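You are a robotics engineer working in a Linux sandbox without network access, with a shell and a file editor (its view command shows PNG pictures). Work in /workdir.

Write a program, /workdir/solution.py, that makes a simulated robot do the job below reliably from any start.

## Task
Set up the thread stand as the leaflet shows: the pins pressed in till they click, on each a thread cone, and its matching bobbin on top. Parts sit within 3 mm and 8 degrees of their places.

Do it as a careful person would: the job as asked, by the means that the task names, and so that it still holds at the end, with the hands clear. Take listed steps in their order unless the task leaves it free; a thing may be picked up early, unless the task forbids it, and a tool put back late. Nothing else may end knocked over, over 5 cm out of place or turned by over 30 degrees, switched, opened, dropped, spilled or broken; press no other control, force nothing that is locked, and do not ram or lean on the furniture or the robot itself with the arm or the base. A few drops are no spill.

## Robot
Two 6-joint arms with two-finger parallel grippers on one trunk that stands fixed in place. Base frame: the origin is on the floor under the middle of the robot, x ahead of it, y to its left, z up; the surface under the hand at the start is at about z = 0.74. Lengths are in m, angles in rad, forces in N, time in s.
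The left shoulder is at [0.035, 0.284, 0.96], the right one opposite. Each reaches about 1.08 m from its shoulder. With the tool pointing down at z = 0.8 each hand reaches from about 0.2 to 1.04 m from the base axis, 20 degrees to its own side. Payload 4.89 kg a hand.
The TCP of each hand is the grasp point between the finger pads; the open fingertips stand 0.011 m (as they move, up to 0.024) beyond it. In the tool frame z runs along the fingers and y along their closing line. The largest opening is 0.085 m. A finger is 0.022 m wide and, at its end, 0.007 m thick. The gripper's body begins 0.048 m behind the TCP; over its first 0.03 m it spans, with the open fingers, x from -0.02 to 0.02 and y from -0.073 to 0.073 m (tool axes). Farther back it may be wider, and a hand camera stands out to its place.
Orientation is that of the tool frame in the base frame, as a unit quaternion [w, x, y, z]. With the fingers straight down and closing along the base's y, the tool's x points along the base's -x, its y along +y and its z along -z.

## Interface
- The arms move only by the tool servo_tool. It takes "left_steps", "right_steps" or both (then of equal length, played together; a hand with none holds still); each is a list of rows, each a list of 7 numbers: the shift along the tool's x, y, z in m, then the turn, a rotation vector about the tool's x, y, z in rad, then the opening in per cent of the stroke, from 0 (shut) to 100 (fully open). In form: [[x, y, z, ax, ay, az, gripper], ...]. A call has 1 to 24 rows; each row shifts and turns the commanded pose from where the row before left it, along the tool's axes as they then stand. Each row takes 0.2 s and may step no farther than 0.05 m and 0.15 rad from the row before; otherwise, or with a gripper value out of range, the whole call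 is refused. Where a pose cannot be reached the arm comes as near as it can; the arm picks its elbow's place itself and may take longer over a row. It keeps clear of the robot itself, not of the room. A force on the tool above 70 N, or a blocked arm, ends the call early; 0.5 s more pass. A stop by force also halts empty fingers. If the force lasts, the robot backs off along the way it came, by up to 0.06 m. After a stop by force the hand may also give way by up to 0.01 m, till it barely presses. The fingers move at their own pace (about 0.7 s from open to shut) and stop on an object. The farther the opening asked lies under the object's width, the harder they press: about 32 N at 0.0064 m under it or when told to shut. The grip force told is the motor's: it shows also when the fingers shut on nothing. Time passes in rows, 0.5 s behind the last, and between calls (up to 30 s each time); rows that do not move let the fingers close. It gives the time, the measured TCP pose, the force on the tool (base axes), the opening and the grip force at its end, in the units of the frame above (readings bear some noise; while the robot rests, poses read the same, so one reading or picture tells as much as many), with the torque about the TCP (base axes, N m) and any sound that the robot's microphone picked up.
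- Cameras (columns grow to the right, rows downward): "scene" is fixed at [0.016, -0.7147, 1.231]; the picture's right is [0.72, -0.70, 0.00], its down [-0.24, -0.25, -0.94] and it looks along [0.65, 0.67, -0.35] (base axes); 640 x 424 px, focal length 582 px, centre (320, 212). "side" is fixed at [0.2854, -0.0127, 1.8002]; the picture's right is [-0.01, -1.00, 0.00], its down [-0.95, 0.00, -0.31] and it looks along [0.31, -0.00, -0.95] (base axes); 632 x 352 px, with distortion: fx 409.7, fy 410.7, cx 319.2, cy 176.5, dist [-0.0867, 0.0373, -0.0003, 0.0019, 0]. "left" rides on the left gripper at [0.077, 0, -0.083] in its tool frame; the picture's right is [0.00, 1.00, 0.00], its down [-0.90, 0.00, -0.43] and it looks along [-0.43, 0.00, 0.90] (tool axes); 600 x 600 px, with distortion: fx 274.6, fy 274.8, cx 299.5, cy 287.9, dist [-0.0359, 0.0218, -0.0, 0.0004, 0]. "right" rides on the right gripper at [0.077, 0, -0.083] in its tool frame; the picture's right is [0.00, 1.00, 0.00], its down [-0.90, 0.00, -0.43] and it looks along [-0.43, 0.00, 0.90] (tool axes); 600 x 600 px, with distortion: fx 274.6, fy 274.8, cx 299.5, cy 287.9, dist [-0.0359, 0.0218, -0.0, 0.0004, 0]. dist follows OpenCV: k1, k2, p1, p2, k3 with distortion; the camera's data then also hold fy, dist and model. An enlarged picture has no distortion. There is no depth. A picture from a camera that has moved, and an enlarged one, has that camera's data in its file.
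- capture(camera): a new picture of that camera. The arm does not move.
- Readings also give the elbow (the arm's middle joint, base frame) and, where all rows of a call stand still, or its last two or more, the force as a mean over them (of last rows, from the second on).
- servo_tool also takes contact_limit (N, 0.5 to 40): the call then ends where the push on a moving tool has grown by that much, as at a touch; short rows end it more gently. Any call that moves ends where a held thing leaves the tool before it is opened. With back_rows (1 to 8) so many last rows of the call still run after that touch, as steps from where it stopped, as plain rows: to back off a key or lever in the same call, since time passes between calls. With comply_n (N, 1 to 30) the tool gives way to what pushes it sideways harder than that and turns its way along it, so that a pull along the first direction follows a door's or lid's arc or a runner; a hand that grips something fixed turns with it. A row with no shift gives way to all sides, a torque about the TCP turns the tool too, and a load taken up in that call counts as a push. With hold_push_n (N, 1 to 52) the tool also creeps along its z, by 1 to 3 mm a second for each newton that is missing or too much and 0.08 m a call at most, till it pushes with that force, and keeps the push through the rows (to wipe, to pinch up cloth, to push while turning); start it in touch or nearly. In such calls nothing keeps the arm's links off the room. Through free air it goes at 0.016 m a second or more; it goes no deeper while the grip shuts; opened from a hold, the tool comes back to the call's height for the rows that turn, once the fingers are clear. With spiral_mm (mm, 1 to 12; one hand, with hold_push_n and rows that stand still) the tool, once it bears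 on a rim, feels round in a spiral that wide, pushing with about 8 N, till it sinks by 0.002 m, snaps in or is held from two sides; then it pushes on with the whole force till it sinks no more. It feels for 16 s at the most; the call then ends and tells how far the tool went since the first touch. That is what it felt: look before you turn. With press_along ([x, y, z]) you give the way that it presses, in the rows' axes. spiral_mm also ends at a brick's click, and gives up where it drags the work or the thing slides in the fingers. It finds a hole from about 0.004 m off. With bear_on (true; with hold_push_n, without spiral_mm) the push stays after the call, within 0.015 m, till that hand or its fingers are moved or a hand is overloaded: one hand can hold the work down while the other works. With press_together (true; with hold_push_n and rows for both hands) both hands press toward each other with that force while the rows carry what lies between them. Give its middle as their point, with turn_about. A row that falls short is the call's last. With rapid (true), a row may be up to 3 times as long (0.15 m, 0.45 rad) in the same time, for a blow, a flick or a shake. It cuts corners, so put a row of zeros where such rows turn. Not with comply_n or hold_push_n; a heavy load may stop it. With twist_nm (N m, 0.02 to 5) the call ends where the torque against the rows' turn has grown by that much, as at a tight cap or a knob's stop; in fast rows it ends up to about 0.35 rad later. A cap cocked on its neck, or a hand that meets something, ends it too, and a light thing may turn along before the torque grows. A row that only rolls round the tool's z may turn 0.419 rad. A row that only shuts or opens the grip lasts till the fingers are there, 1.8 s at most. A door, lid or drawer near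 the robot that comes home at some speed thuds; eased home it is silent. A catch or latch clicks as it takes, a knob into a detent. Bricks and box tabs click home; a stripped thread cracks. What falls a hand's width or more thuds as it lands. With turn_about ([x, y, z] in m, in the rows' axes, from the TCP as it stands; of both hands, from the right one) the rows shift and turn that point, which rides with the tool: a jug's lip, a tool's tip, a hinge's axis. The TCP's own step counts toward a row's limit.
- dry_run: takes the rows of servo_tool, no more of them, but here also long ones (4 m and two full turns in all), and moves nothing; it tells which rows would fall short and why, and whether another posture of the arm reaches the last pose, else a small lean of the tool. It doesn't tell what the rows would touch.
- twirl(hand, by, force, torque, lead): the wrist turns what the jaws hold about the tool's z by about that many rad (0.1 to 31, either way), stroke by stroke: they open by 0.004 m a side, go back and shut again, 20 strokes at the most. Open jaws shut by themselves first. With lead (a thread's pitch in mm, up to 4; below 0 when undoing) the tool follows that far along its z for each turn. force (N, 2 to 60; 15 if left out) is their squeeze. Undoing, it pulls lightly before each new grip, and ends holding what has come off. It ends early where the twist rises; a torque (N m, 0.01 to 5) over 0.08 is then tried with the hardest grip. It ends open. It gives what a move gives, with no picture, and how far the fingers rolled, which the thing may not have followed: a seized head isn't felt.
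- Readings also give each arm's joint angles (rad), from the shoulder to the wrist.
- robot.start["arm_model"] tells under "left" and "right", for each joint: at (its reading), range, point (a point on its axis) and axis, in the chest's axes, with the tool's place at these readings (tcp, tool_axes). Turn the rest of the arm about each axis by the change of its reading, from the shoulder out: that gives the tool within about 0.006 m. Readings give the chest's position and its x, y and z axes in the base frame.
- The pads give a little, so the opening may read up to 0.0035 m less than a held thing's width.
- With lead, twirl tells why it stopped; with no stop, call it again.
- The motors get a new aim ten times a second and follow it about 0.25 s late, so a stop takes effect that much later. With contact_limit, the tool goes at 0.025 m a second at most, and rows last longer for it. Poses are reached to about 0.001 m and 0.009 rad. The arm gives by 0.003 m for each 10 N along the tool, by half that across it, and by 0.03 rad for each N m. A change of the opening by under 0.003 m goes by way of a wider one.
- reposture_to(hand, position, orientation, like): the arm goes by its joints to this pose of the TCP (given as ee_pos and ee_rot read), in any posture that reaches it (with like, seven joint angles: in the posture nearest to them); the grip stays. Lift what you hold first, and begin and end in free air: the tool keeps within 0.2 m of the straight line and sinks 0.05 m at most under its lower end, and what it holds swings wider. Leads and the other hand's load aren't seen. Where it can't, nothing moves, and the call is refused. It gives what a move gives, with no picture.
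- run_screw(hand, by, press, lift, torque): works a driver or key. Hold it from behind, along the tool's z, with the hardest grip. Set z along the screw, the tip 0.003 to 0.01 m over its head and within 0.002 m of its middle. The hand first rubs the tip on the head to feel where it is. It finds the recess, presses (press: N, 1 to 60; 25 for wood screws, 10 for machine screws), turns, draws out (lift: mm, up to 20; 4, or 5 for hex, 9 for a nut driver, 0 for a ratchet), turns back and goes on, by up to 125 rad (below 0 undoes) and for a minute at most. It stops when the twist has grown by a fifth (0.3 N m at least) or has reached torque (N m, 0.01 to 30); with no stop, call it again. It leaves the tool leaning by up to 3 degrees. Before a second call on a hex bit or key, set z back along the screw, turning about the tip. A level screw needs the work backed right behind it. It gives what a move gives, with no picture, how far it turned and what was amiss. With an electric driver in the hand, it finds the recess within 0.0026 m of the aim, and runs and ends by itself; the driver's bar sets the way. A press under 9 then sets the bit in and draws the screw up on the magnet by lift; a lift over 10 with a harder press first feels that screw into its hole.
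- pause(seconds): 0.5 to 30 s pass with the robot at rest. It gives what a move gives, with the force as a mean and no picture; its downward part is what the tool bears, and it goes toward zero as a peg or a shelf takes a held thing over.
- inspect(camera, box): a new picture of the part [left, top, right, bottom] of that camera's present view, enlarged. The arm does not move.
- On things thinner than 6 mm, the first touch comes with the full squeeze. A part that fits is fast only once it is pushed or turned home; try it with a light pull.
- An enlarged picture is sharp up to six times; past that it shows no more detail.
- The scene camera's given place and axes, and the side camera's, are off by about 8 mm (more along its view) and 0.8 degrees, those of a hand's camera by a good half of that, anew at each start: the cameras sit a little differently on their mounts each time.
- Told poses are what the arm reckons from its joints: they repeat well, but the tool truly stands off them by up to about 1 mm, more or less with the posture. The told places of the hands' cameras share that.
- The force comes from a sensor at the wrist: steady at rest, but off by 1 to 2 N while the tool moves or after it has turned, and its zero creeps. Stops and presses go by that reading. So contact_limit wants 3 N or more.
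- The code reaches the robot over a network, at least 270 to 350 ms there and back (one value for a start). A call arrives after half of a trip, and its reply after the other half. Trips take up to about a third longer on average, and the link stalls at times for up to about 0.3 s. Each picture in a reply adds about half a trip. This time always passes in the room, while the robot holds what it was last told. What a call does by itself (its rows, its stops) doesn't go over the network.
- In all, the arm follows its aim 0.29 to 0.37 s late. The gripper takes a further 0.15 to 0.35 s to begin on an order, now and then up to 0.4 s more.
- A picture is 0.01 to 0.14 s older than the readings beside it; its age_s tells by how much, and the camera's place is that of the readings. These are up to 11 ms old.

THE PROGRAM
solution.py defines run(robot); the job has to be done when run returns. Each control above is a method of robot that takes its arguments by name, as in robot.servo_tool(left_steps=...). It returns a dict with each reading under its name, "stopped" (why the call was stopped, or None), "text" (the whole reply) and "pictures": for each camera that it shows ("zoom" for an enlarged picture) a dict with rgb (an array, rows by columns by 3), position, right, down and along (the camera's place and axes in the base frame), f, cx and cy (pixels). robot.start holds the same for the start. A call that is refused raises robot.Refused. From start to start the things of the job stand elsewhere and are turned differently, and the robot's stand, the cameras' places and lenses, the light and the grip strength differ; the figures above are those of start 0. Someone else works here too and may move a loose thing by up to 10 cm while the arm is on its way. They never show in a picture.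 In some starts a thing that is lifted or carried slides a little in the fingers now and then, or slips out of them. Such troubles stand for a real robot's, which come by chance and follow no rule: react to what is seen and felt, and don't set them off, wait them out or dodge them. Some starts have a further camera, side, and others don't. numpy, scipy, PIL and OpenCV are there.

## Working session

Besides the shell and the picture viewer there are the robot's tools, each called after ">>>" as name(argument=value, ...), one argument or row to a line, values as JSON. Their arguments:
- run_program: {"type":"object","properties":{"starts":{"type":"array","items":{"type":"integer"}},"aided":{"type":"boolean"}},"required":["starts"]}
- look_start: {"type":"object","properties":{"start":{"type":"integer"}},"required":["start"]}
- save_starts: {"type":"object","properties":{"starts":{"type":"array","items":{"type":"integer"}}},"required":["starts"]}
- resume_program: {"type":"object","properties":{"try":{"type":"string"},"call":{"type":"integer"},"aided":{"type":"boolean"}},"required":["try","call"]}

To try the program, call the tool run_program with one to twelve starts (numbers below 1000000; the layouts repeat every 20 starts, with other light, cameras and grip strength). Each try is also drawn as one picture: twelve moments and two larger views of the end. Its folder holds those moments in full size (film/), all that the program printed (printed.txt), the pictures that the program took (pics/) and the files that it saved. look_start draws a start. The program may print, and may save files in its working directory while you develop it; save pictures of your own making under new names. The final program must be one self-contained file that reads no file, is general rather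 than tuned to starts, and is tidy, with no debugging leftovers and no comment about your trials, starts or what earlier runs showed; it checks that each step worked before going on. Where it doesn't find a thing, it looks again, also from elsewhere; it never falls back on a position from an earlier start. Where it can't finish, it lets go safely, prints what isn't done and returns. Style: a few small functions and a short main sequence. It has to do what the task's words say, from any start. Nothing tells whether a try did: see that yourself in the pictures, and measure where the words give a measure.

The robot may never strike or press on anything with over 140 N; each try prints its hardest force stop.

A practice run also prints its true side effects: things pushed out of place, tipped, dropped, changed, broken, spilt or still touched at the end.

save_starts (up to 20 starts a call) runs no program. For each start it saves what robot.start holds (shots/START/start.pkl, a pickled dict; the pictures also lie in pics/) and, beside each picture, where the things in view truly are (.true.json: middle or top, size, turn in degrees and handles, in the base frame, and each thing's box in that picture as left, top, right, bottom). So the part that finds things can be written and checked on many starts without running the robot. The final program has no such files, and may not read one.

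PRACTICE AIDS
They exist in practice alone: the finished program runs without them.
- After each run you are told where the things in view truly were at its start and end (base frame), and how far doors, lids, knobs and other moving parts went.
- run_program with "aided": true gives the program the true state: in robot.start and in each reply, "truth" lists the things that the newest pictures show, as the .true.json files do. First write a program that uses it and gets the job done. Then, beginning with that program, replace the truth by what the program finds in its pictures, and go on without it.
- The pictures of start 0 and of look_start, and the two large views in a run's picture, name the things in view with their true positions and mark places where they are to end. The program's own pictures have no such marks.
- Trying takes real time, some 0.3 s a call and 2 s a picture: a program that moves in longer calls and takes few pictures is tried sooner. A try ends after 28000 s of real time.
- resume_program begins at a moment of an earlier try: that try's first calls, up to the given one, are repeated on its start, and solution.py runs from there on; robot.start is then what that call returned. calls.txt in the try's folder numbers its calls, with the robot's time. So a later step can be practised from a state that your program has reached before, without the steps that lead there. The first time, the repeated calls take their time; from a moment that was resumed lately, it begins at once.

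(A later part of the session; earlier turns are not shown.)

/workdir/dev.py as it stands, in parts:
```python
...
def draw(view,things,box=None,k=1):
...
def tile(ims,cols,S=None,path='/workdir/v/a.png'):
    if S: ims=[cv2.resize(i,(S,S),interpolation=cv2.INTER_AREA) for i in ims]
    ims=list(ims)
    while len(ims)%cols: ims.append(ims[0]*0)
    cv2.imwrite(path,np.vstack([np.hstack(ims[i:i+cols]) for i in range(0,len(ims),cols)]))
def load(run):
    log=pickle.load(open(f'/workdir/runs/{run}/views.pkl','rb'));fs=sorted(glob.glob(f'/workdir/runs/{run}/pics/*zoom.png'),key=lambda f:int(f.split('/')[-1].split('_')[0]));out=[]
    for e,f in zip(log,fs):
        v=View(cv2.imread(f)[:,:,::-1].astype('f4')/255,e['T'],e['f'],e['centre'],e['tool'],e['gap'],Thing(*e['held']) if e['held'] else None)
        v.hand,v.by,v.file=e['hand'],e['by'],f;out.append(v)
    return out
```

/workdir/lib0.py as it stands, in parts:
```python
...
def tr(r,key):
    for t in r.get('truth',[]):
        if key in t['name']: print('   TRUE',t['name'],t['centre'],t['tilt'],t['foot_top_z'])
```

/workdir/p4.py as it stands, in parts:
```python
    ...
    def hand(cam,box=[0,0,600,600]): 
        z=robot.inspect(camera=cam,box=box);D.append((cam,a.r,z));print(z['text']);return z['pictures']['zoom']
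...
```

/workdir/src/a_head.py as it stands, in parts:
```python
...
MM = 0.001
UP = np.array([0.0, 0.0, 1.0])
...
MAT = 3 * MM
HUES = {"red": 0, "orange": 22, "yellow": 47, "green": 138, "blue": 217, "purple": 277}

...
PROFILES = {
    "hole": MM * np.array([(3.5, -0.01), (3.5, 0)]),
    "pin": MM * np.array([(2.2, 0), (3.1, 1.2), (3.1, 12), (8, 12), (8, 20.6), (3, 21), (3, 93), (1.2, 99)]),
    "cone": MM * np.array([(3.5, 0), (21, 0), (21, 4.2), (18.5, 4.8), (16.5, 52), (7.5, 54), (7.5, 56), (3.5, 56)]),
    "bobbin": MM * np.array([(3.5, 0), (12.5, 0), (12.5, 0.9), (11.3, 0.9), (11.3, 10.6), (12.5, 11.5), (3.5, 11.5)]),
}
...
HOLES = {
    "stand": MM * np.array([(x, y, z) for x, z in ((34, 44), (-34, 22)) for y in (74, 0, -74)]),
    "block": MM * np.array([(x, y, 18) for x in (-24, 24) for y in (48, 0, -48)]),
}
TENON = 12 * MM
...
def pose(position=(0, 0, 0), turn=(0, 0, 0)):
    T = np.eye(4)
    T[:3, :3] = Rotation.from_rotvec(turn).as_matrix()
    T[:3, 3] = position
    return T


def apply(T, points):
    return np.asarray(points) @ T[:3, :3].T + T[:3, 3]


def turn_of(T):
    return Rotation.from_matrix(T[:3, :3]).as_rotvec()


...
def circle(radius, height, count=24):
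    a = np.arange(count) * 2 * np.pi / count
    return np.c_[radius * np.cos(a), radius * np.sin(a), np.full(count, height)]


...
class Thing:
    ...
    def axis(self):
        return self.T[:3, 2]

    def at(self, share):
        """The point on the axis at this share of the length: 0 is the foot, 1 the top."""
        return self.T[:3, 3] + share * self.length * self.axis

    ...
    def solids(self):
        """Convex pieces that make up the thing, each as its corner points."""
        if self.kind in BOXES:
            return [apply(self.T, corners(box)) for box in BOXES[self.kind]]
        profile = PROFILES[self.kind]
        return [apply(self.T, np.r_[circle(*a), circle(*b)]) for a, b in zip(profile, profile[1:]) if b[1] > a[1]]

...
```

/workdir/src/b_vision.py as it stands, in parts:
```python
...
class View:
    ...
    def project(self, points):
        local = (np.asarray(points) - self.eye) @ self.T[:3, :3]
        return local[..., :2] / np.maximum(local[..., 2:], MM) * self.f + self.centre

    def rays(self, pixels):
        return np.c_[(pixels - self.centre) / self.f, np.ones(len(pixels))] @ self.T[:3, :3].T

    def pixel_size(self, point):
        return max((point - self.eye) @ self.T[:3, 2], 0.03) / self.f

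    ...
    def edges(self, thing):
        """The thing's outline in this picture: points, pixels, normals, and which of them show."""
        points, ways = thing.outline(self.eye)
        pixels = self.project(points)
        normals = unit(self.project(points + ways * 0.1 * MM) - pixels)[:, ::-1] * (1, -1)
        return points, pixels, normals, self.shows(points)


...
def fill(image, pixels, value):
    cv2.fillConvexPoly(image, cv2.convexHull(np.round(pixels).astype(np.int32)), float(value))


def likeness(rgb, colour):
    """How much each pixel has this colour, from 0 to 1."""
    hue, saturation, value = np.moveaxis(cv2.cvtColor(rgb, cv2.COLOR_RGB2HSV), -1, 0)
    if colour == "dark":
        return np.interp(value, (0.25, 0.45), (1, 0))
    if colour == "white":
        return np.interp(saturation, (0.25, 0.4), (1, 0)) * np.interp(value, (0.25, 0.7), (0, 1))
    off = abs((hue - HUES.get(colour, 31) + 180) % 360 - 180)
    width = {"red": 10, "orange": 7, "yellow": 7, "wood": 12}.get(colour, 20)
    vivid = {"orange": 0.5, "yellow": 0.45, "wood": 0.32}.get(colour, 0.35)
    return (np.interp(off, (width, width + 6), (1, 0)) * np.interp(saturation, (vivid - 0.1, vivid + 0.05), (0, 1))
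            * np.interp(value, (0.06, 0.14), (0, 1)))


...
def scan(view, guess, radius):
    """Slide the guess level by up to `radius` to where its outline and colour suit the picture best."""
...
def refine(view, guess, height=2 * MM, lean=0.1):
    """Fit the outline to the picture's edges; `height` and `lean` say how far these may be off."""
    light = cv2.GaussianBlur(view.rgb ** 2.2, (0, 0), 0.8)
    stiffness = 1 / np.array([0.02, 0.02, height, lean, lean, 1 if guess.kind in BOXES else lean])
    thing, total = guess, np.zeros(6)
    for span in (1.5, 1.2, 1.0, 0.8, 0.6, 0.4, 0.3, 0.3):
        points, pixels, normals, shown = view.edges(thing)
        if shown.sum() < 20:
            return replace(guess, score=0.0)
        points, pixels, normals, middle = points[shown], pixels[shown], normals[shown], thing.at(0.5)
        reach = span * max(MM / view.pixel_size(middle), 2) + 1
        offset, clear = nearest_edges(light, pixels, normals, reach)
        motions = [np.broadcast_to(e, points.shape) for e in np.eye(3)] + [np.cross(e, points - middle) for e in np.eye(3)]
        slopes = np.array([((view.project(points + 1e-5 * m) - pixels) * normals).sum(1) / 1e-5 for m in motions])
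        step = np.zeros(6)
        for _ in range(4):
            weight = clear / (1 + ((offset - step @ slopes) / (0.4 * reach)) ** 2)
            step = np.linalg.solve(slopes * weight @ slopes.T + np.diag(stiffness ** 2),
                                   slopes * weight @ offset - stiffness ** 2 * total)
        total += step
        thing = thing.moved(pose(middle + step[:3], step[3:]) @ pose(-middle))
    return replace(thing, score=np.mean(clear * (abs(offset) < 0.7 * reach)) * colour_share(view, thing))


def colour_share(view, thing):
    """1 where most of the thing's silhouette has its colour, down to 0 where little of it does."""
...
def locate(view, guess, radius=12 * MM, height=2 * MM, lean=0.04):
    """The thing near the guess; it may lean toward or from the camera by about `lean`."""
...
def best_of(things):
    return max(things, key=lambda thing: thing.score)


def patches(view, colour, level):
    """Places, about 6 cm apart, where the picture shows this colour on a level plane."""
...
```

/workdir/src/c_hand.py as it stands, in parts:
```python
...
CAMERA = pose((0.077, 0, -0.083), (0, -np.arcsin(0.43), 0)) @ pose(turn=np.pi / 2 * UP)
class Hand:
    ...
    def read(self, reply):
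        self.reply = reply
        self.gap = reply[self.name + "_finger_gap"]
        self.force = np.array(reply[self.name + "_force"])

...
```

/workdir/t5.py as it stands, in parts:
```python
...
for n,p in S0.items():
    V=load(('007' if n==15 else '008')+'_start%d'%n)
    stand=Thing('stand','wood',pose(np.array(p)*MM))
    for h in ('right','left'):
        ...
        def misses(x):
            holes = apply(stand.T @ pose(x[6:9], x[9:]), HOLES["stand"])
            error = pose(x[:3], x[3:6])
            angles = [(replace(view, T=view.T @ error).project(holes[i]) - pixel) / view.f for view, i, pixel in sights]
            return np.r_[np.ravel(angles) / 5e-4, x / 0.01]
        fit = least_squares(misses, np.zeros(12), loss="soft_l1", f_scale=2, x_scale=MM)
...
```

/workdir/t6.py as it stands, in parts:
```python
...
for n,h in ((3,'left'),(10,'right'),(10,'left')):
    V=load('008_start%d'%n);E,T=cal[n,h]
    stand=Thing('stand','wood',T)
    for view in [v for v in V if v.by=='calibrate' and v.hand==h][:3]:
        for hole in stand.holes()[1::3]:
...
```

```bash
cd /workdir && python - <<'EOF'
s=open('t5.py').read()
s=s.replace("stand=Thing('stand','wood',pose(np.array(p)*MM))","stand=Thing('stand','wood',pose(np.r_[p[:2],743]*MM))")
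s=s.replace("x / 0.01]","x / np.r_[[.01]*8,1e-5,1e-5,1e-5,.01]]")
open('t5.py','w').write(s)
EOF
python t5.py | cut -c1-9,26-170
cat >> dev.py <<'EOF'
def truth(n):
    out={}
    for f in glob.glob(f'/workdir/shots/{n%20}/pics/*.true.json'):
        d=json.load(open(f));d=d if isinstance(d,list) else d.get('things',d)
        for t in d:
            w=t['name'].split();kind=w[-1]
            if kind!='pin': out[kind,w[0] if kind=='cone' else w[1]]=t
    return out
EOF
cat > t7.py <<'EOF'
exec(open('dev.py').read())
cal=pickle.load(open('cal.pkl','rb'))
import collections
H=collections.defaultdict(list)
for n in (15,5,10,12,18,19,3,7):
    V=load(('007' if n==15 else '008')+'_start%d'%n);tr=truth(n)
    for v in V:
        v.T=v.tool@CAMERA@cal[n,v.hand][0]
        hsv=cv2.cvtColor(cv2.GaussianBlur(v.rgb,(0,0),1),cv2.COLOR_RGB2HSV)
        things=[Thing(k,c,pose((*t['centre'][:2],t['foot_top_z'][0]))) for (k,c),t in tr.items()]+[Thing('stand','wood',cal[n,v.hand][1])]
        for t in things:
            if v.edges(t)[3].mean()<.99: continue
            m=np.zeros(v.rgb.shape[:2],'u1')
            for s in t.solids(): fill(m,v.project(s),1)
            if t.kind=='cone':
                m[:]=0;fill(m,v.project(t.solids()[2]),1);fill(m,v.project(t.solids()[-1]),0)
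            if t.kind=='bobbin': fill(m,v.project(apply(t.T,circle(.005,.0115))),0)
            k=int(2*MM/v.pixel_size(t.at(.5)))*2+1
            m=cv2.erode(m,np.ones((k,k)))
            if m.sum()<20: continue
            p=hsv[m>0];h=(p[:,0]-HUES.get(t.colour,31)+180)%360-180+HUES.get(t.colour,31)
            H[t.kind,t.colour].append([np.median(h),np.median(p[:,1]),np.median(p[:,2])])
for k in sorted(H):
    a=np.array(H[k]);print(k,len(a),'h',np.percentile(a[:,0],[0,3,50,97,100]).round(),'s',np.percentile(a[:,1],[0,3,50,97]),'v',np.percentile(a[:,2],[0,50,100]))
EOF
python t7.py
```

```text
15 right 0.38 -5.2  -1.26  2.79 -3.69 12.95] [ 737.78 -131.08  742.99] [ 0.    0.   -9.12] [0.99 3.09 4.46] 0.5
15 left 2.97 -0.49  0.8  -1.17 -8.43 -2.  ] [ 737.09 -130.73  743.01] [-0.    0.    0.74] [0.8  2.21 2.99] 0.5
3 right 3 [ 1.26 -1.99 -3.63  6.71  7.88  3.22] [639.29 -30.07 743.  ] [ 0.  -0.   1.5] [ 0.81  4.57 11.75] 0.6
3 left 36[-2.82 -0.26 -3.38 -2.06  6.22  2.07] [636.97 -31.42 742.99] [-0.    0.   -0.47] [1.02 3.59 5.87] 0.6
5 right 3.09 -1.83 11.17  3.45 -2.48  3.55] [637.11  71.42 743.  ] [-0.  -0.   1.4] [0.75 2.05 5.17] 0.6
5 left 369  -1.35 -2.25  6.93 -3.17 11.3 ] [636.9   70.54 743.  ] [-0.    0.   -1.98] [0.58 1.72 2.38] 0.6
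7 right 3 [-1.24  2.99  1.4   5.39 -2.25 -1.39] [ 636.82 -131.47  742.99] [ 0.    0.   -1.49] [0.78 4.59 6.89] 0.6
7 left 35[ 2.07  1.03  0.63 -0.96  1.59  7.56] [ 636.44 -131.03  743.  ] [-0.   -0.   -2.05] [0.78 4.93 8.38] 0.6
10 right ] [-4.08 -2.05 -9.58 -1.41  6.76 -2.92] [737.08  19.88 743.  ] [-0.    0.    0.91] [ 0.8   8.75 11.68] 0.6
10 left 3.78 -3.27  2.72  4.41 -4.96  7.76] [737.19  19.1  743.  ] [ 0.    0.   -1.21] [0.69 1.42 1.93] 0.6
12 right 2.85 -3.16  0.13  5.84  7.87  5.52] [686.13 -77.81 742.99] [ 0.    0.   -0.98] [0.8  3.19 4.84] 0.6
12 left 3.04 -1.8  12.79 -0.02  2.04 -9.25] [687.75 -78.37 743.01] [ 0.   -0.    1.28] [0.82 3.24 6.25] 0.6
18 right ] [3.11 1.3  4.27 0.78 7.73 8.52] [685.5  -80.91 742.99] [-0.    0.   -1.96] [0.58 4.24 7.56] 0.6
18 left 3.08 -1.02  6.29  7.67  9.66  0.57] [686.05 -79.72 743.  ] [-0.    0.   -1.19] [0.47 1.3  1.69] 0.6
19 right ] [-0.51  6.19 -8.42  3.33 -0.37 -1.58] [686.33  70.94 742.99] [-0.    0.   -0.75] [  0.87   3.87 150.76] 0.6
19 left 3 [ 4.05 -0.56  1.57 -1.18 -2.45 -1.99] [686.84  69.92 743.01] [-0.   -0.   -0.32] [0.49 2.21 3.87] 0.6
('bobbin', 'blue') 25 h [217. 217. 218. 222. 224.] s [0.4  0.41 0.61 0.68] v [0.51 0.74 0.87]
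('bobbin', 'green') 45 h [124. 124. 135. 143. 145.] s [0.3  0.32 0.42 0.52] v [0.2  0.55 0.71]
('bobbin', 'orange') 51 h [19. 20. 23. 28. 33.] s [0.51 0.53 0.66 0.79] v [0.41 0.79 1.  ]
('bobbin', 'purple') 36 h [263. 263. 272. 284. 285.] s [0.36 0.36 0.45 0.51] v [0.3  0.62 0.82]
('bobbin', 'red') 53 h [-6. -3. -0.  1.  1.] s [0.34 0.38 0.58 0.71] v [0.33 0.66 0.9 ]
('bobbin', 'yellow') 50 h [30. 41. 47. 51. 53.] s [0.45 0.5  0.61 0.76] v [0.4  0.72 0.99]
('cone', 'blue') 46 h [218. 218. 219. 221. 221.] s [0.51 0.52 0.58 0.64] v [0.32 0.43 0.72]
('cone', 'green') 30 h [127. 128. 133. 139. 143.] s [0.42 0.42 0.45 0.48] v [0.29 0.42 0.59]
('cone', 'orange') 30 h [22. 22. 23. 25. 25.] s [0.64 0.64 0.72 0.79] v [0.38 0.6  0.82]
('cone', 'purple') 49 h [264. 265. 276. 281. 285.] s [0.4  0.42 0.47 0.5 ] v [0.28 0.37 0.72]
('cone', 'red') 17 h [-2. -2.  0.  2.  2.] s [0.59 0.6  0.62 0.69] v [0.41 0.59 0.76]
('cone', 'yellow') 23 h [46. 46. 47. 52. 55.] s [0.59 0.6  0.69 0.76] v [0.44 0.58 0.98]
('stand', 'wood') 51 h [25. 26. 29. 32. 32.] s [0.39 0.4  0.47 0.52] v [0.47 0.6  0.74]
```

```bash
cd /workdir && python - <<'EOF'
s=open('t5.py').read()
s=s.replace("x / np.r_[[.01]*8,1e-5,1e-5,1e-5,.01]]","x / 0.01]")
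open('t5.py','w').write(s)
p='src/b_vision.py';s=open(p).read()
s=s.replace('''    vivid = {"orange": 0.5, "yellow": 0.45, "wood": 0.32}.get(colour, 0.35)''','''    vivid = {"orange": 0.42, "yellow": 0.38, "blue": 0.35, "wood": 0.32}.get(colour, 0.25)''')
s=s.replace('''    return replace(thing, score=np.mean(clear * (abs(offset) < 0.7 * reach)) * colour_share(view, thing))''',
'''    matched = np.sum(clear * (abs(offset) < 0.6 * reach)) / max(shown.sum(), 0.75 * len(shown))
    return replace(thing, score=matched * colour_share(view, thing))''')
open(p,'w').write(s)
p='src/a_head.py';s=open(p).read()
s=s.replace('HUES = {"red": 0, "orange": 22, "yellow": 47, "green": 138, "blue": 217, "purple": 277}','HUES = {"red": 0, "orange": 25, "yellow": 48, "green": 135, "blue": 219, "purple": 275}')
open(p,'w').write(s)
EOF
python t5.py >/dev/null
cat > t8.py <<'EOF'
exec(open('dev.py').read())
cal=pickle.load(open('cal.pkl','rb'))
rows=[];t0=time.time();nv=0
for n in map(int,sys.argv[1:]):
    V=load(('007' if n==15 else '008')+'_start%d'%n);tr=truth(n)
    for v in V[1:]:
        if v.by!='over': continue
        nv+=1
        E,S=cal[n,v.hand];v.T=pose((0,0,.743-S[2,3]))@v.tool@CAMERA@E
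        for c in HUES:
            for k in ('cone','bobbin'):
                L=PROFILES[k][-1,1]
                g=[scan(v,Thing(k,c,pose((*p,.743))),.035) for p in patches(v,c,.743+L*.6) if p[0]<S[0,3]+.18 and not(abs(p[0]-S[0,3])<.068 and abs(p[1]-S[1,3])<.118)]
                t=tr[k,c];T=Thing(k,c,pose(np.array(t['centre'])-L/2*UP));vis=v.edges(T)[3].mean()
                if not g:
                    if vis>.95: print('nopatch',n,v.file[-12:],k,c)
                    continue
                r=best_of(g);f=locate(v,r,4*MM,2*MM,.1) if r.score>.3 else replace(r,score=0)
                e=(f.at(.5)-t['centre'])*1000
                rows.append((n,v.file[-12:],k,c,vis,r.score,f.score,norm(e[:2]),e[2],np.degrees(np.arccos(min(1,f.axis[2]))),t['tilt']))
print((time.time()-t0)/nv)
pickle.dump(rows,open('rows%s.pkl'%sys.argv[1],'wb'))
EOF
export OMP_NUM_THREADS=1; (python t8.py 15 5 10 & python t8.py 12 18 19; wait); cat > t9.py <<'EOF'
import pickle,numpy as np
np.set_printoptions(precision=2,suppress=True,linewidth=200)
R=pickle.load(open('rows15.pkl','rb'))+pickle.load(open('rows12.pkl','rb'))
for k in ('cone','bobbin'):
    a=np.array([r[4:] for r in R if r[2]==k])
    ok=(a[:,3]<6)&(a[:,0]>.95);bad=a[:,3]>6
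    print(k,'true',ok.sum(),'rough',np.percentile(a[ok,1],[0,5,50]),'final',np.percentile(a[ok,2],[0,5,50]),'xy',np.percentile(a[ok,3],[50,95,100]),'z',np.percentile(a[ok,4],[0,5,50,95,100]),'tilt',np.percentile(a[ok,5]-a[ok,6],[0,5,50,95,100]))
    print('  false',bad.sum(),'rough',np.percentile(a[bad,1],[50,90,100]),'final',np.percentile(a[bad,2],[50,90,100]))
for r in R:
    if (r[7]>6 and (r[6]>.55 or r[4]>.95)) or (r[4]>.95 and r[6]<.6): print(r[:4],np.array(r[4:]))
EOF
python t9.py
```

```text
1.009284993012746
1.0474413732687633
cone true 106 rough [1.02 1.17 1.25] final [0.8  0.84 0.9 ] xy [1.08 3.67 5.07] z [-3.03 -1.91 -0.37  0.79  1.46] tilt [0.02 0.04 0.24 0.71 1.74]
  false 93 rough [0.52 0.76 1.25] final [0.24 0.39 0.87]
bobbin true 107 rough [1.21 1.26 1.35] final [0.65 0.72 0.81] xy [1.98 3.83 5.13] z [-2.   -0.92  0.76  2.74  5.01] tilt [-4.17 -1.01  1.8  22.05 23.25]
  false 107 rough [0.7  0.8  0.92] final [0.42 0.57 0.71]
(15, '029_zoom.png', 'cone', 'yellow') [1.   1.25 0.87 6.17 0.61 0.25 0.  ]
(15, '049_zoom.png', 'bobbin', 'yellow') [  0.     0.77   0.62 372.61   0.1   10.92   0.  ]
(15, '051_zoom.png', 'bobbin', 'blue') [  0.     0.7    0.63 316.89   3.     9.42  14.  ]
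(5, '027_zoom.png', 'bobbin', 'orange') [  0.     0.63   0.56 453.06  -1.31   1.86   0.  ]
(5, '053_zoom.png', 'bobbin', 'purple') [  0.     0.69   0.65 260.14   3.49   6.43   0.  ]
(5, '056_zoom.png', 'bobbin', 'blue') [  0.     0.7    0.63 248.25   3.42   6.95   0.  ]
(5, '058_zoom.png', 'bobbin', 'orange') [  0.     0.74   0.68 371.51   3.43   6.89   0.  ]
(5, '061_zoom.png', 'bobbin', 'yellow') [  0.     0.8    0.71 283.86   3.77  14.44  10.  ]
(10, '061_zoom.png', 'bobbin', 'blue') [  0.06   0.74   0.61 445.28   0.26  24.32  14.  ]
(12, '056_zoom.png', 'bobbin', 'orange') [  0.     0.71   0.59 521.17   3.45   3.86   0.  ]
(12, '061_zoom.png', 'bobbin', 'orange') [  0.     0.78   0.6  496.91   0.55  22.38   0.  ]
(12, '061_zoom.png', 'bobbin', 'green') [  0.     0.74   0.55 382.16  -0.53   3.01   0.  ]
(18, '056_zoom.png', 'bobbin', 'purple') [  0.     0.65   0.64 623.57   2.46  13.52   0.  ]
(19, '060_zoom.png', 'bobbin', 'orange') [  0.     0.71   0.65 670.76   3.59   2.59   0.  ]
```

```bash
cd /workdir && cat > t10.py <<'EOF'
exec(open('dev.py').read())
cal=pickle.load(open('cal.pkl','rb'))
for n in (15,5,10,12,18,19):
    V=load(('007' if n==15 else '008')+'_start%d'%n);tr=truth(n)
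    for h in ('right','left'):
        E,S=cal[n,h];stand=Thing('stand','wood',S);sights=[];err=[]
        for view in [v for v in V if v.by in('calibrate','over') and v.hand==h]:
            view.T=view.tool@CAMERA@E
            for i,hole in enumerate(stand.holes()):
                seen=refine(view,scan(view,hole,.015),.01*MM,1e-4)
                if seen.score>.8: 
                    sights.append((view,i,view.project(seen.at(0))))
                    if view.by=='over': err.append((seen.at(0)-hole.at(0))[:2]*1000)
        def misses(x):
            holes = apply(stand.T @ pose(x[6:9], x[9:12]), HOLES["stand"])
            error = pose(x[:3], x[3:6])
            angles = [(replace(view, T=view.T @ error,f=view.f*(1+x[12])).project(holes[i]) - pixel) / view.f for view, i, pixel in sights]
            return np.r_[np.ravel(angles) / 5e-4, x / 0.01]
        fit = least_squares(misses, np.zeros(13), loss="soft_l1", f_scale=2, x_scale=MM)
        print(n,h,len(sights),fit.x*1000,np.percentile(abs(fit.fun[:-13]),[50,90]),'survey hole err',np.mean(err,0),np.abs(err).max(0))
EOF
python t10.py
cat > t11.py <<'EOF'
exec(open('dev.py').read())
cal=pickle.load(open('cal.pkl','rb'))
for n in (15,10):
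    V=load(('007' if n==15 else '008')+'_start%d'%n);tr=truth(n)
    for (k,c),t in tr.items():
        out=[]
        for v in V:
            if v.by!='over': continue
            E,S=cal[n,v.hand];v.T=pose((0,0,.743-S[2,3]))@v.tool@CAMERA@E
            T=Thing(k,c,pose(np.array(t['centre'])-PROFILES[k][-1,1]/2*UP))
            if v.edges(T)[3].mean()>.95:
                f=locate(v,T,12*MM,.3*MM,.02);out.append(v.hand[0]+str(((f.at(.5)-T.at(.5))[:2]*1000).round(1)))
        print(n,k,c,t['centre'][:2],*out)
EOF
python t11.py
```

```text
15 right 57 [-0.12  0.12  0.44  0.55  3.18 -9.98  0.01 -0.14  0.03 -2.12  0.55 10.12 -1.85] [0.59 1.35] survey hole err [ 0.58 -0.65] [2.71 2.05]
15 left 33 [ 0.19  0.27  0.28  1.14 -0.88  0.11 -0.03 -0.03  0.03 -1.09  0.47 -0.79 -1.6 ] [0.58 1.55] survey hole err [0.34 0.35] [0.48 0.4 ]
5 right 50 [-0.07  0.24 -0.33  1.08  0.23  0.78  0.01  0.06 -0.21  0.47  0.93 -0.65  2.76] [0.85 1.97] survey hole err [-0.1  0. ] [0.19 0.59]
5 left 50 [-0.2   0.51 -0.41  2.13  0.92 -0.36 -0.01  0.03 -0.02  1.25  1.38  0.97  2.54] [0.61 1.32] survey hole err [ 0.19 -0.27] [0.42 0.66]
10 right 46 [ 0.03  0.08 -0.58  0.41 -0.25  0.14 -0.   -0.02 -0.08 -0.31 -0.61 -0.19  3.57] [0.5  1.29] survey hole err [-0.12  0.07] [0.33 0.34]
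10 left 50 [-0.13 -0.24 -0.41 -1.06  0.66 -0.25  0.03  0.01 -0.04  0.57 -0.55  0.61  1.93] [0.57 1.28] survey hole err [-0.25 -0.26] [0.53 0.4 ]
12 right 50 [-0.01 -0.04 -0.77 -0.14  0.17 -0.69  0.01 -0.   -0.05  0.04 -0.    0.94  3.82] [0.53 1.36] survey hole err [-0.09  0.09] [0.33 0.41]
12 left 46 [-0.06  0.82  0.13  3.76  0.12  0.68 -0.07 -0.    0.06 -0.43  2.59 -0.84  0.14] [0.59 2.01] survey hole err [ 0.79 -0.26] [0.88 0.59]
18 right 54 [-0.06 -0.49  0.03 -2.22  0.5  -0.8   0.01  0.03  0.    0.5  -1.57  1.05 -1.16] [0.75 1.46] survey hole err [-0.27  0.03] [0.63 0.47]
18 left 43 [-0.06 -0.17 -0.37 -0.78  0.34 -0.27  0.03  0.03 -0.01  0.52 -0.68  0.52  1.72] [0.58 1.18] survey hole err [-0.18 -0.1 ] [0.41 0.23]
19 right 49 [-0.41  0.05  0.5   0.19  1.6   0.62 -0.02  0.05 -0.1   1.69 -0.35  0.45 -1.5 ] [0.45 1.11] survey hole err [-0.08 -0.4 ] [0.22 0.62]
19 left 54 [ 0.02  0.07  0.6   0.36 -0.28  0.39 -0.05 -0.02  0.08  0.19  0.46 -0.45 -3.15] [0.65 1.59] survey hole err [0.21 0.17] [0.44 0.68]
15 cone red [0.719, 0.205] r[ 3.1 -1.2] l[ 0.2 -0.3] l[-0.  -0.5] l[ 0.2 -0.7]
15 bobbin red [0.887, -0.494] r[-3.8 -3.4] r[-1.1 -1.5] r[-2.1 -4. ]
15 cone orange [0.606, -0.094] r[-0.1 -0.1] r[ 1.  -1.5] l[ 0.1 -0.5]
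15 bobbin orange [0.737, -0.393] r[-2.7 -2.1] r[ 0.4 -0.9] r[-0.4 -2.9]
15 cone yellow [0.875, -0.035] r[ 0.8 -3. ] r[ 1.8 -4.3] r[ 2.1 -1.9] r[ 5.1 -3.8] l[ 1.  -0.5] l[ 0.3 -0.3]
15 bobbin yellow [0.603, -0.246] r[-0.9 -0.9] r[ 1.6 -1.9]
15 cone green [0.783, 0.222] r[ 3.5 -1.8] l[ 0.  -0.1] l[-0.1 -0.4] l[ 0.1 -0.5] l[ 0.6 -0.4]
15 bobbin green [0.77, -0.5] r[-1.   0.3]
15 cone blue [0.685, 0.118] r[ 2.2 -0.7] r[ 3.4 -2.3] l[ 0.1 -0.4] l[ 0.2 -0.7] l[ 0.3 -0.3]
15 bobbin blue [0.546, -0.172] r[-1.7  1.4] r[-1.  -1.5] r[ 1.4 -1.2]
15 cone purple [0.809, 0.098] r[ 2.3 -2. ] r[ 3.4 -1. ] l[ 0.9 -0.4] l[ 0.  -0.4]
15 bobbin purple [0.817, -0.479] r[-3.8 -3. ] r[-0.8 -0.7] r[-0.9 -3.6]
10 cone red [0.569, 0.332] l[ 0.5 -1.1] l[-0.  -0.9]
10 bobbin red [0.856, -0.314] r[-0.   0.4] r[-0.3  0.6] r[1.5 1. ] r[-1.4  0.6]
10 cone orange [0.675, 0.21] r[ 0.1 -0.2] l[ 0.4 -1.2] l[ 0.2 -0.9] l[ 0.  -0.8] l[ 0.  -1.3]
10 bobbin orange [0.886, -0.035] r[-0.2 -0. ] r[-1.9  0.1] r[-0.6  0.3] r[-0.3  0.3] l[-0.8 -1.2] l[-0.6 -0.7] l[-1.2 -0.9]
10 cone yellow [0.574, 0.189] r[-0.  -0.2] l[ 0.3 -1.1] l[-0.2 -1.2]
10 bobbin yellow [0.585, -0.152] r[0.4 0. ] r[ 0.7 -0.1] r[-0.4 -0.2] l[-0.  -1.1]
10 cone green [0.75, 0.338] l[ 0.5 -1.3] l[ 0.3 -1. ] l[ 0.2 -0.8] l[ 0.4 -1.2]
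10 bobbin green [0.714, -0.207] r[0.3 0.2] r[-0.6  0.6] r[ 0.  -0.6] r[ 0.3 -0.2] r[-0.4  0.4] l[-0.4 -0.8]
10 cone blue [0.833, 0.35] l[ 0.4 -1.1] l[ 0.2 -0.9] l[ 1.5 -1.4]
10 bobbin blue [0.546, 0.05] r[-1.5 -0.5] r[-1.8 -0.4] l[-1.2 -1.5]
10 cone purple [0.849, 0.129] r[ 0. -0.] r[-0.3  0.5] l[ 0.3 -1.5] l[ 0.3 -1.1] l[ 0.1 -1. ]
10 bobbin purple [0.67, -0.156] r[0.2 0.3] r[-0.9  0.4] r[-0.8 -0.2] r[0.2 0.1] r[-0.3  0.6] l[-0.4 -0.8]
```

```bash
cd /workdir && cat >> dev.py <<'EOF'
def crop(view,things,r=None,S=200):
    c=np.round(view.project(things[0].at(.5))).astype(int);r=r or int((things[0].length*.4+.018)/view.pixel_size(things[0].at(.5)))
    big=cv2.copyMakeBorder(view.rgb,r,r,r,r,0);c=np.clip(c,0,599)
    k=S/(2*r);sub=cv2.resize(big[c[1]:c[1]+2*r,c[0]:c[0]+2*r],(S,S),interpolation=cv2.INTER_CUBIC)
    return draw(replace(view,rgb=sub,f=view.f*k,centre=(view.centre-c+r+.5)*k-.5,held=None),things)
EOF
cat > t12.py <<'EOF'
exec(open('dev.py').read())
cal=pickle.load(open('cal.pkl','rb'));ims=[];rows=[]
for n in (5,10,12,18,19,3,7):
    V=load(('007' if n==15 else '008')+'_start%d'%n);tr=truth(n)
    for (k,c),t in tr.items():
        if k!='bobbin': continue
        for v in V:
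            E,S=cal[n,v.hand];v.T=pose((0,0,.743-S[2,3]))@v.tool@CAMERA@E
            T=Thing(k,c,pose(np.array(t['centre'])-PROFILES[k][-1,1]/2*UP))
            if v.edges(T)[3].mean()>.95 and v.pixel_size(T.at(0))<.0006:
                f=locate(v,T,12*MM,2*MM,.25);a=np.degrees(np.arccos(min(1,f.axis[2])));rows.append((a,t['tilt'],f.score,(f.at(.5)-T.at(.5))[2]*1000))
                im=crop(v,[f]);cv2.putText(im,'%d/%d %.2f'%(a,t['tilt'],f.score),(2,14),0,.5,(0,255,255));ims.append(im)
r=np.array(rows);print(len(r),np.percentile(r[:,0]-r[:,1],[0,50,75,90,100]),np.percentile(r[:,3],[0,10,50,90,100]))
o=np.argsort(-abs(r[:,0]-r[:,1]));tile([ims[i] for i in list(o[:16])+list(o[-8:])],8)
EOF
python t12.py
```

```text
31 [ 0.11  0.33  0.44  0.61 19.88] [0.74 1.3  2.59 2.96 3.42]
```

View /workdir/v/a.png

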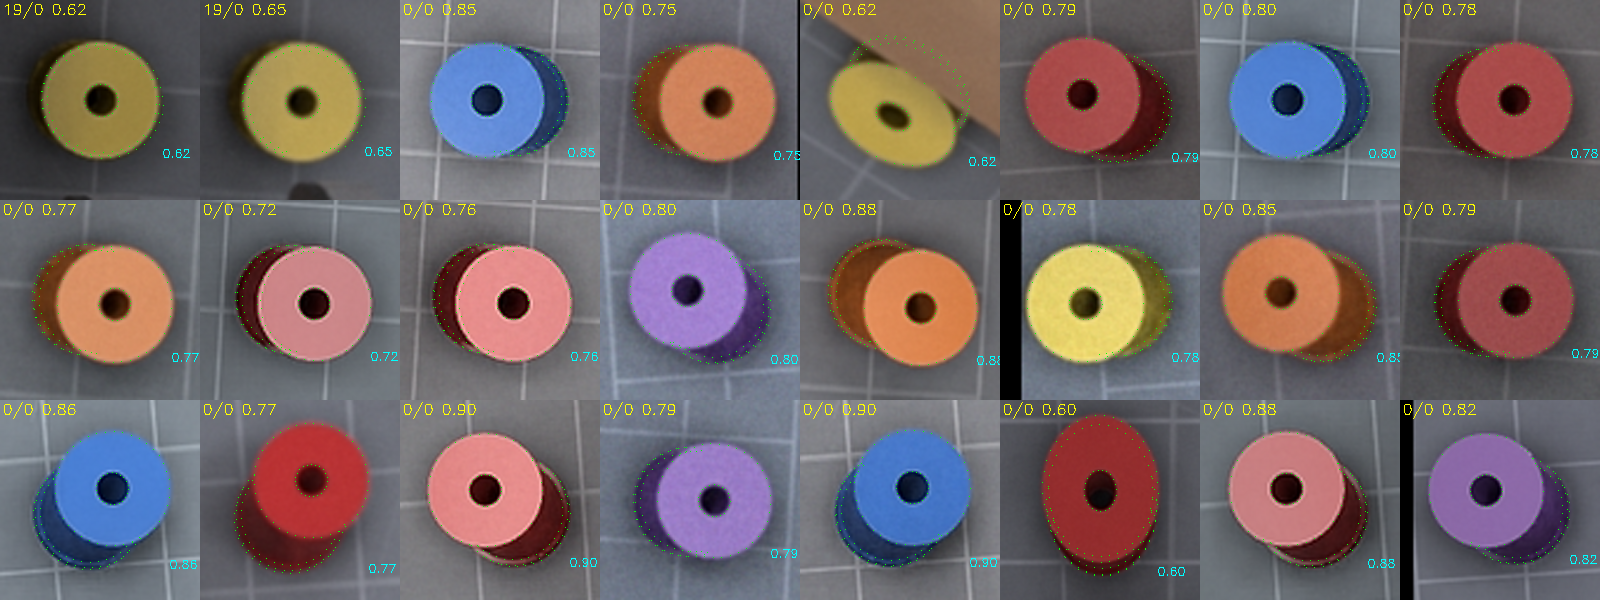

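```bash
cd /workdir && sed -i 's/(12.5, 0), (12.5, 0.9), (11.3, 0.9), (11.3, 10.6), (12.5, 11.5)/(12.7, 0), (12.7, 0.9), (11.5, 0.9), (11.5, 10.6), (12.7, 11.5)/' src/a_head.py && python t12.py && cat > t13.py <<'EOF'
exec(open('dev.py').read())
cal=pickle.load(open('cal.pkl','rb'));ims=[];rows=[];P=[]
for n in (5,10,12,18,19):
    V=load('008_start%d'%n);tr=truth(n)
    for v in V:
        E,S=cal[n,v.hand];v.T=pose((0,0,.743-S[2,3]))@v.tool@CAMERA@E
        for (k,c),t in tr.items():
            T=Thing(k,c,pose(np.array(t['centre'])-PROFILES[k][-1,1]/2*UP))
            if k=='cone' and v.edges(T)[3].mean()>.95 and norm(v.eye-T.at(0))<.3:
                f=locate(v,T,12*MM,4*MM,.1);a=np.degrees(np.arccos(min(1,f.axis[2])));rows.append((a,t['tilt'],f.score,(f.at(.5)-T.at(.5))[2]*1000))
        if v.by=='over' and v.hand=='right':
            t0=time.time()
            g=[scan(v,Thing('block','wood',pose((*p,.743),a*UP)),.035) for p in patches(v,'wood',.761) for a in np.arange(-3,4)*.1 if p[0]<S[0,3]+.18 and not(abs(p[0]-S[0,3])<.068 and abs(p[1]-S[1,3])<.118)]
            if not g: continue
            r=best_of(g);b=refine(v,r,2*MM,.01)
            pins=[locate(v,Thing('pin','white',h.T@pose(-TENON*UP)),5*MM,1*MM,.03) for h in b.holes()] if b.score>.5 else []
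            print(n,v.file[-12:],round(r.score,2),round(b.score,2),(b.at(0)-S[:3,3])*1000,turn_of(b.T)[2].round(2),np.array([p.score for p in pins]),np.array([np.degrees(np.arccos(min(1,p.axis[2]))) for p in pins]),round(time.time()-t0,1))
            if pins and v.file[-12:-9] in('027','026','028'): ims.append(crop(v,[b]+pins,150,500))
r=np.array(rows);print(len(r),np.percentile(r[:,0]-r[:,1],[0,50,75,90,100]),np.percentile(r[:,3],[0,10,50,90,100]))
tile(ims[:3],3)
EOF
python t13.py
```

```text
31 [ 0.14  0.67  0.87  1.05 20.23] [-0.48 -0.22  0.3   0.68  1.32]
5 003_zoom.png 0.79 0.53 [  74.08 -234.4     3.81] 0.0 [0.89 0.91 0.95 0.94 0.95 0.95] [0.52 0.55 1.24 0.69 0.69 0.73] 0.9
5 024_zoom.png 0.75 0.78 [  71.07 -233.61    6.92] -0.0 [0.82 0.83 0.94 0.85 0.91 0.93] [1.05 1.28 1.17 1.29 1.34 1.41] 1.1
5 027_zoom.png 0.95 0.61 [  75.68 -233.68    5.53] -0.0 [0.81 0.82 0.86 0.68 0.88 0.89] [0.19 0.23 0.46 3.09 0.33 0.4 ] 0.8
5 029_zoom.png 0.83 0.61 [  75.44 -232.65    5.54] -0.0 [0.   0.95 0.9  0.48 0.88 0.91] [0.45 0.29 0.55 2.33 0.61 0.52] 0.8
5 032_zoom.png 0.76 0.71 [  71.97 -243.29    4.72] 0.0 [0.94 0.86 0.89 0.86 0.89 0.77] [1.38 1.13 0.82 1.75 0.38 1.51] 1.0
10 004_zoom.png 0.67 0.68 [  72.9  -232.27    7.38] -0.01 [0.89 0.83 0.84 0.87 0.81 0.76] [1.08 1.1  0.33 0.93 1.33 1.62] 1.3
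10 024_zoom.png 0.75 0.49 [ 50.58 -46.89  -0.08] 0.0 [] [] 0.8
10 027_zoom.png 0.79 0.51 [  73.71 -231.84    6.65] -0.0 [0.81 0.81 0.84 0.85 0.85 0.87] [0.1  0.35 0.48 0.39 0.53 0.58] 0.8
10 029_zoom.png 0.77 0.63 [  73.08 -237.41    8.75] -0.0 [0.9  0.86 0.82 0.89 0.85 0.9 ] [1.05 0.73 0.55 1.21 0.94 0.63] 0.8
10 032_zoom.png 0.72 0.61 [  73.28 -240.04    3.32] -0.0 [0.   0.56 0.72 0.   0.66 0.8 ] [0.56 2.33 0.74 0.56 1.3  1.03] 0.8
12 004_zoom.png 0.79 0.31 [  74.38 -234.17    3.3 ] 0.01 [] [] 0.5
12 024_zoom.png 0.68 0.57 [  70.93 -231.91    5.67] -0.0 [0.58 0.83 0.86 0.12 0.   0.78] [2.73 0.98 1.49 2.25 2.71 1.99] 1.0
12 027_zoom.png 0.82 0.53 [  74.49 -236.02    4.47] 0.0 [0.79 0.8  0.46 0.85 0.87 0.64] [1.52 0.24 0.67 0.53 0.28 2.18] 0.8
12 029_zoom.png 0.81 0.6 [  74.82 -235.89    7.57] 0.0 [0.79 0.82 0.77 0.85 0.84 0.89] [0.67 0.18 0.09 0.67 0.38 0.19] 0.7
12 032_zoom.png 0.65 0.71 [  70.68 -235.91    6.79] -0.0 [0.78 0.81 0.81 0.85 0.77 0.73] [1.27 1.37 0.66 1.19 1.47 0.71] 0.9
18 004_zoom.png 0.76 0.35 [  69.66 -232.67    0.83] -0.0 [] [] 0.5
18 025_zoom.png 0.68 0.64 [  67.27 -232.89    4.35] -0.02 [0.6  0.71 0.83 0.56 0.   0.64] [2.28 0.99 1.62 1.67 1.22 1.27] 1.0
18 027_zoom.png 0.78 0.69 [  74.03 -231.3     6.46] -0.0 [0.85 0.79 0.3  0.86 0.91 0.6 ] [0.53 1.61 3.11 0.73 0.75 1.65] 0.9
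18 030_zoom.png 0.88 0.62 [  74.23 -235.68    8.03] -0.0 [0.77 0.66 0.65 0.83 0.87 0.95] [0.6  0.2  1.55 0.66 0.22 0.21] 0.7
18 032_zoom.png 0.79 0.73 [  69.8  -235.84    7.35] -0.0 [0.79 0.84 0.86 0.83 0.76 0.73] [0.99 1.02 0.91 0.82 1.56 1.5 ] 0.9
19 003_zoom.png 0.74 0.72 [  72.72 -232.32    7.31] -0.0 [0.84 0.9  0.9  0.88 0.86 0.87] [0.5  1.07 1.41 0.94 1.21 1.39] 1.0
19 023_zoom.png 0.75 0.74 [  69.87 -234.54    8.01] -0.0 [0.79 0.89 0.9  0.7  0.75 0.84] [1.04 1.46 1.64 0.58 1.61 1.73] 1.0
19 026_zoom.png 0.82 0.54 [  74.59 -230.46    7.52] 0.0 [0.7  0.92 0.87 0.8  0.8  0.86] [2.24 0.25 0.5  0.19 0.28 0.77] 0.7
19 028_zoom.png 0.81 0.59 [  74.58 -233.05    6.98] -0.0 [0.5  0.85 0.86 0.82 0.87 0.84] [2.02 0.62 0.51 1.05 0.66 0.51] 0.7
19 031_zoom.png 0.68 0.72 [  70.84 -238.52    7.17] -0.0 [0.89 0.39 0.09 0.43 0.   0.14] [1.75 3.02 3.05 2.04 0.65 2.15] 0.8
12 [0.02 0.13 0.18 0.23 0.24] [-0.82 -0.59 -0.31  0.13  0.37]
```

View /workdir/v/a.png

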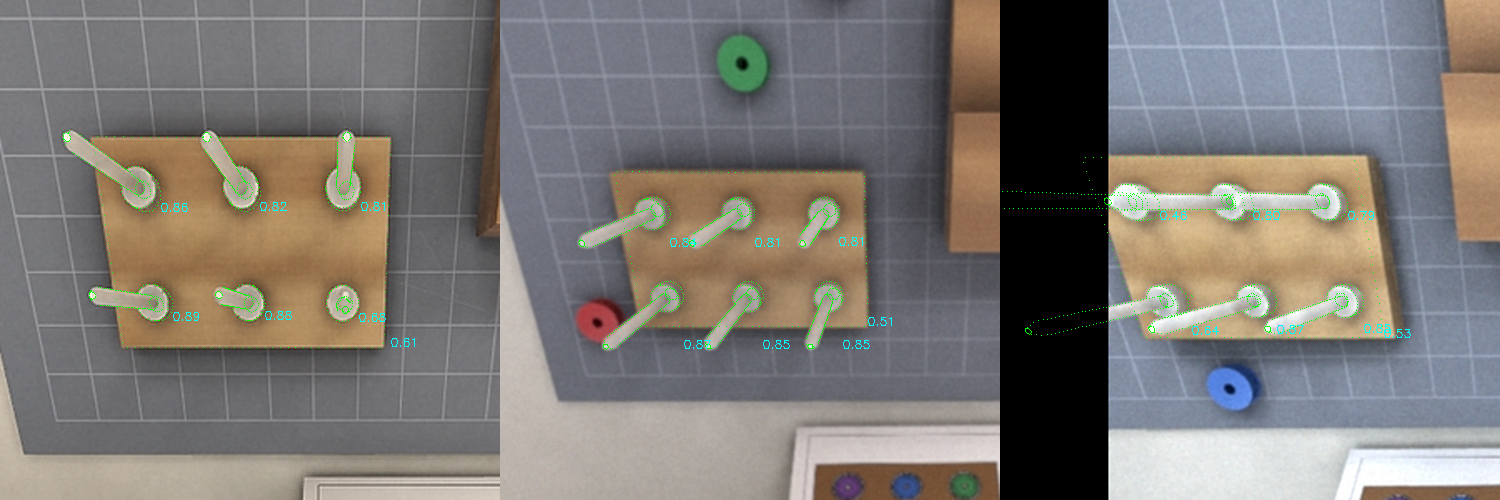

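```bash
cd /workdir && cat > t14.py <<'EOF'
exec(open('dev.py').read())
cal=pickle.load(open('cal.pkl','rb'))
V={v.file[-12:-9]:v for v in load('008_start5')}
a,b=V['022'],V['051']
for v in (a,b): v.T=v.tool@CAMERA@cal[5,v.hand][0]
for p,q in (((116,62),(22,242)),((572,216),(476,66)),((528,536),(536,466)),((62,460),(80,536))):
    r,s=a.rays(np.array([p]))[0],b.rays(np.array([q]))[0]
    t=np.linalg.lstsq(np.c_[r,-s],b.eye-a.eye,rcond=None)[0]
    print((a.eye+r*t[0]-cal[5,'left'][1][:3,3])*1000,norm(a.eye+r*t[0]-b.eye-s*t[1])*1000)
EOF
python t14.py; cat runs/005_start0/calls.txt | tail -5; grep -n "stopped in" runs/005_start0/printed.txt | head -1
```

```text
[ 201.84 -212.89  -13.37] 4.58787115029879
[206.51 222.8  -60.29] 19.84153013825764
[339.45 211.16 262.02] 1.419815330980324
[ 342.24 -212.8   247.78] 10.13869463293778
67 105.4 s servo_tool
68 107.3 s servo_tool
69 108.7 s servo_tool
70 109.1 s inspect
71 109.6 s inspect
22:t=80.7 n=3 p=[ 0.6534 -0.0298  0.8271] F=[1.2 0.1 1.6] T=[0.03, -0.04, -0.01] gap=0.0324 gf=32.5 st=stopped in row 3 (right hand): the force on the tool changed by as much as was asked; the commanded pose now lies on the row's line, as far along as the tool got ["stopped in row 3 (right hand): the force on the tool changed by as much as was asked; the commanded pose now lies on the row's line, as far along as the tool got"] [] real=12.6
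```

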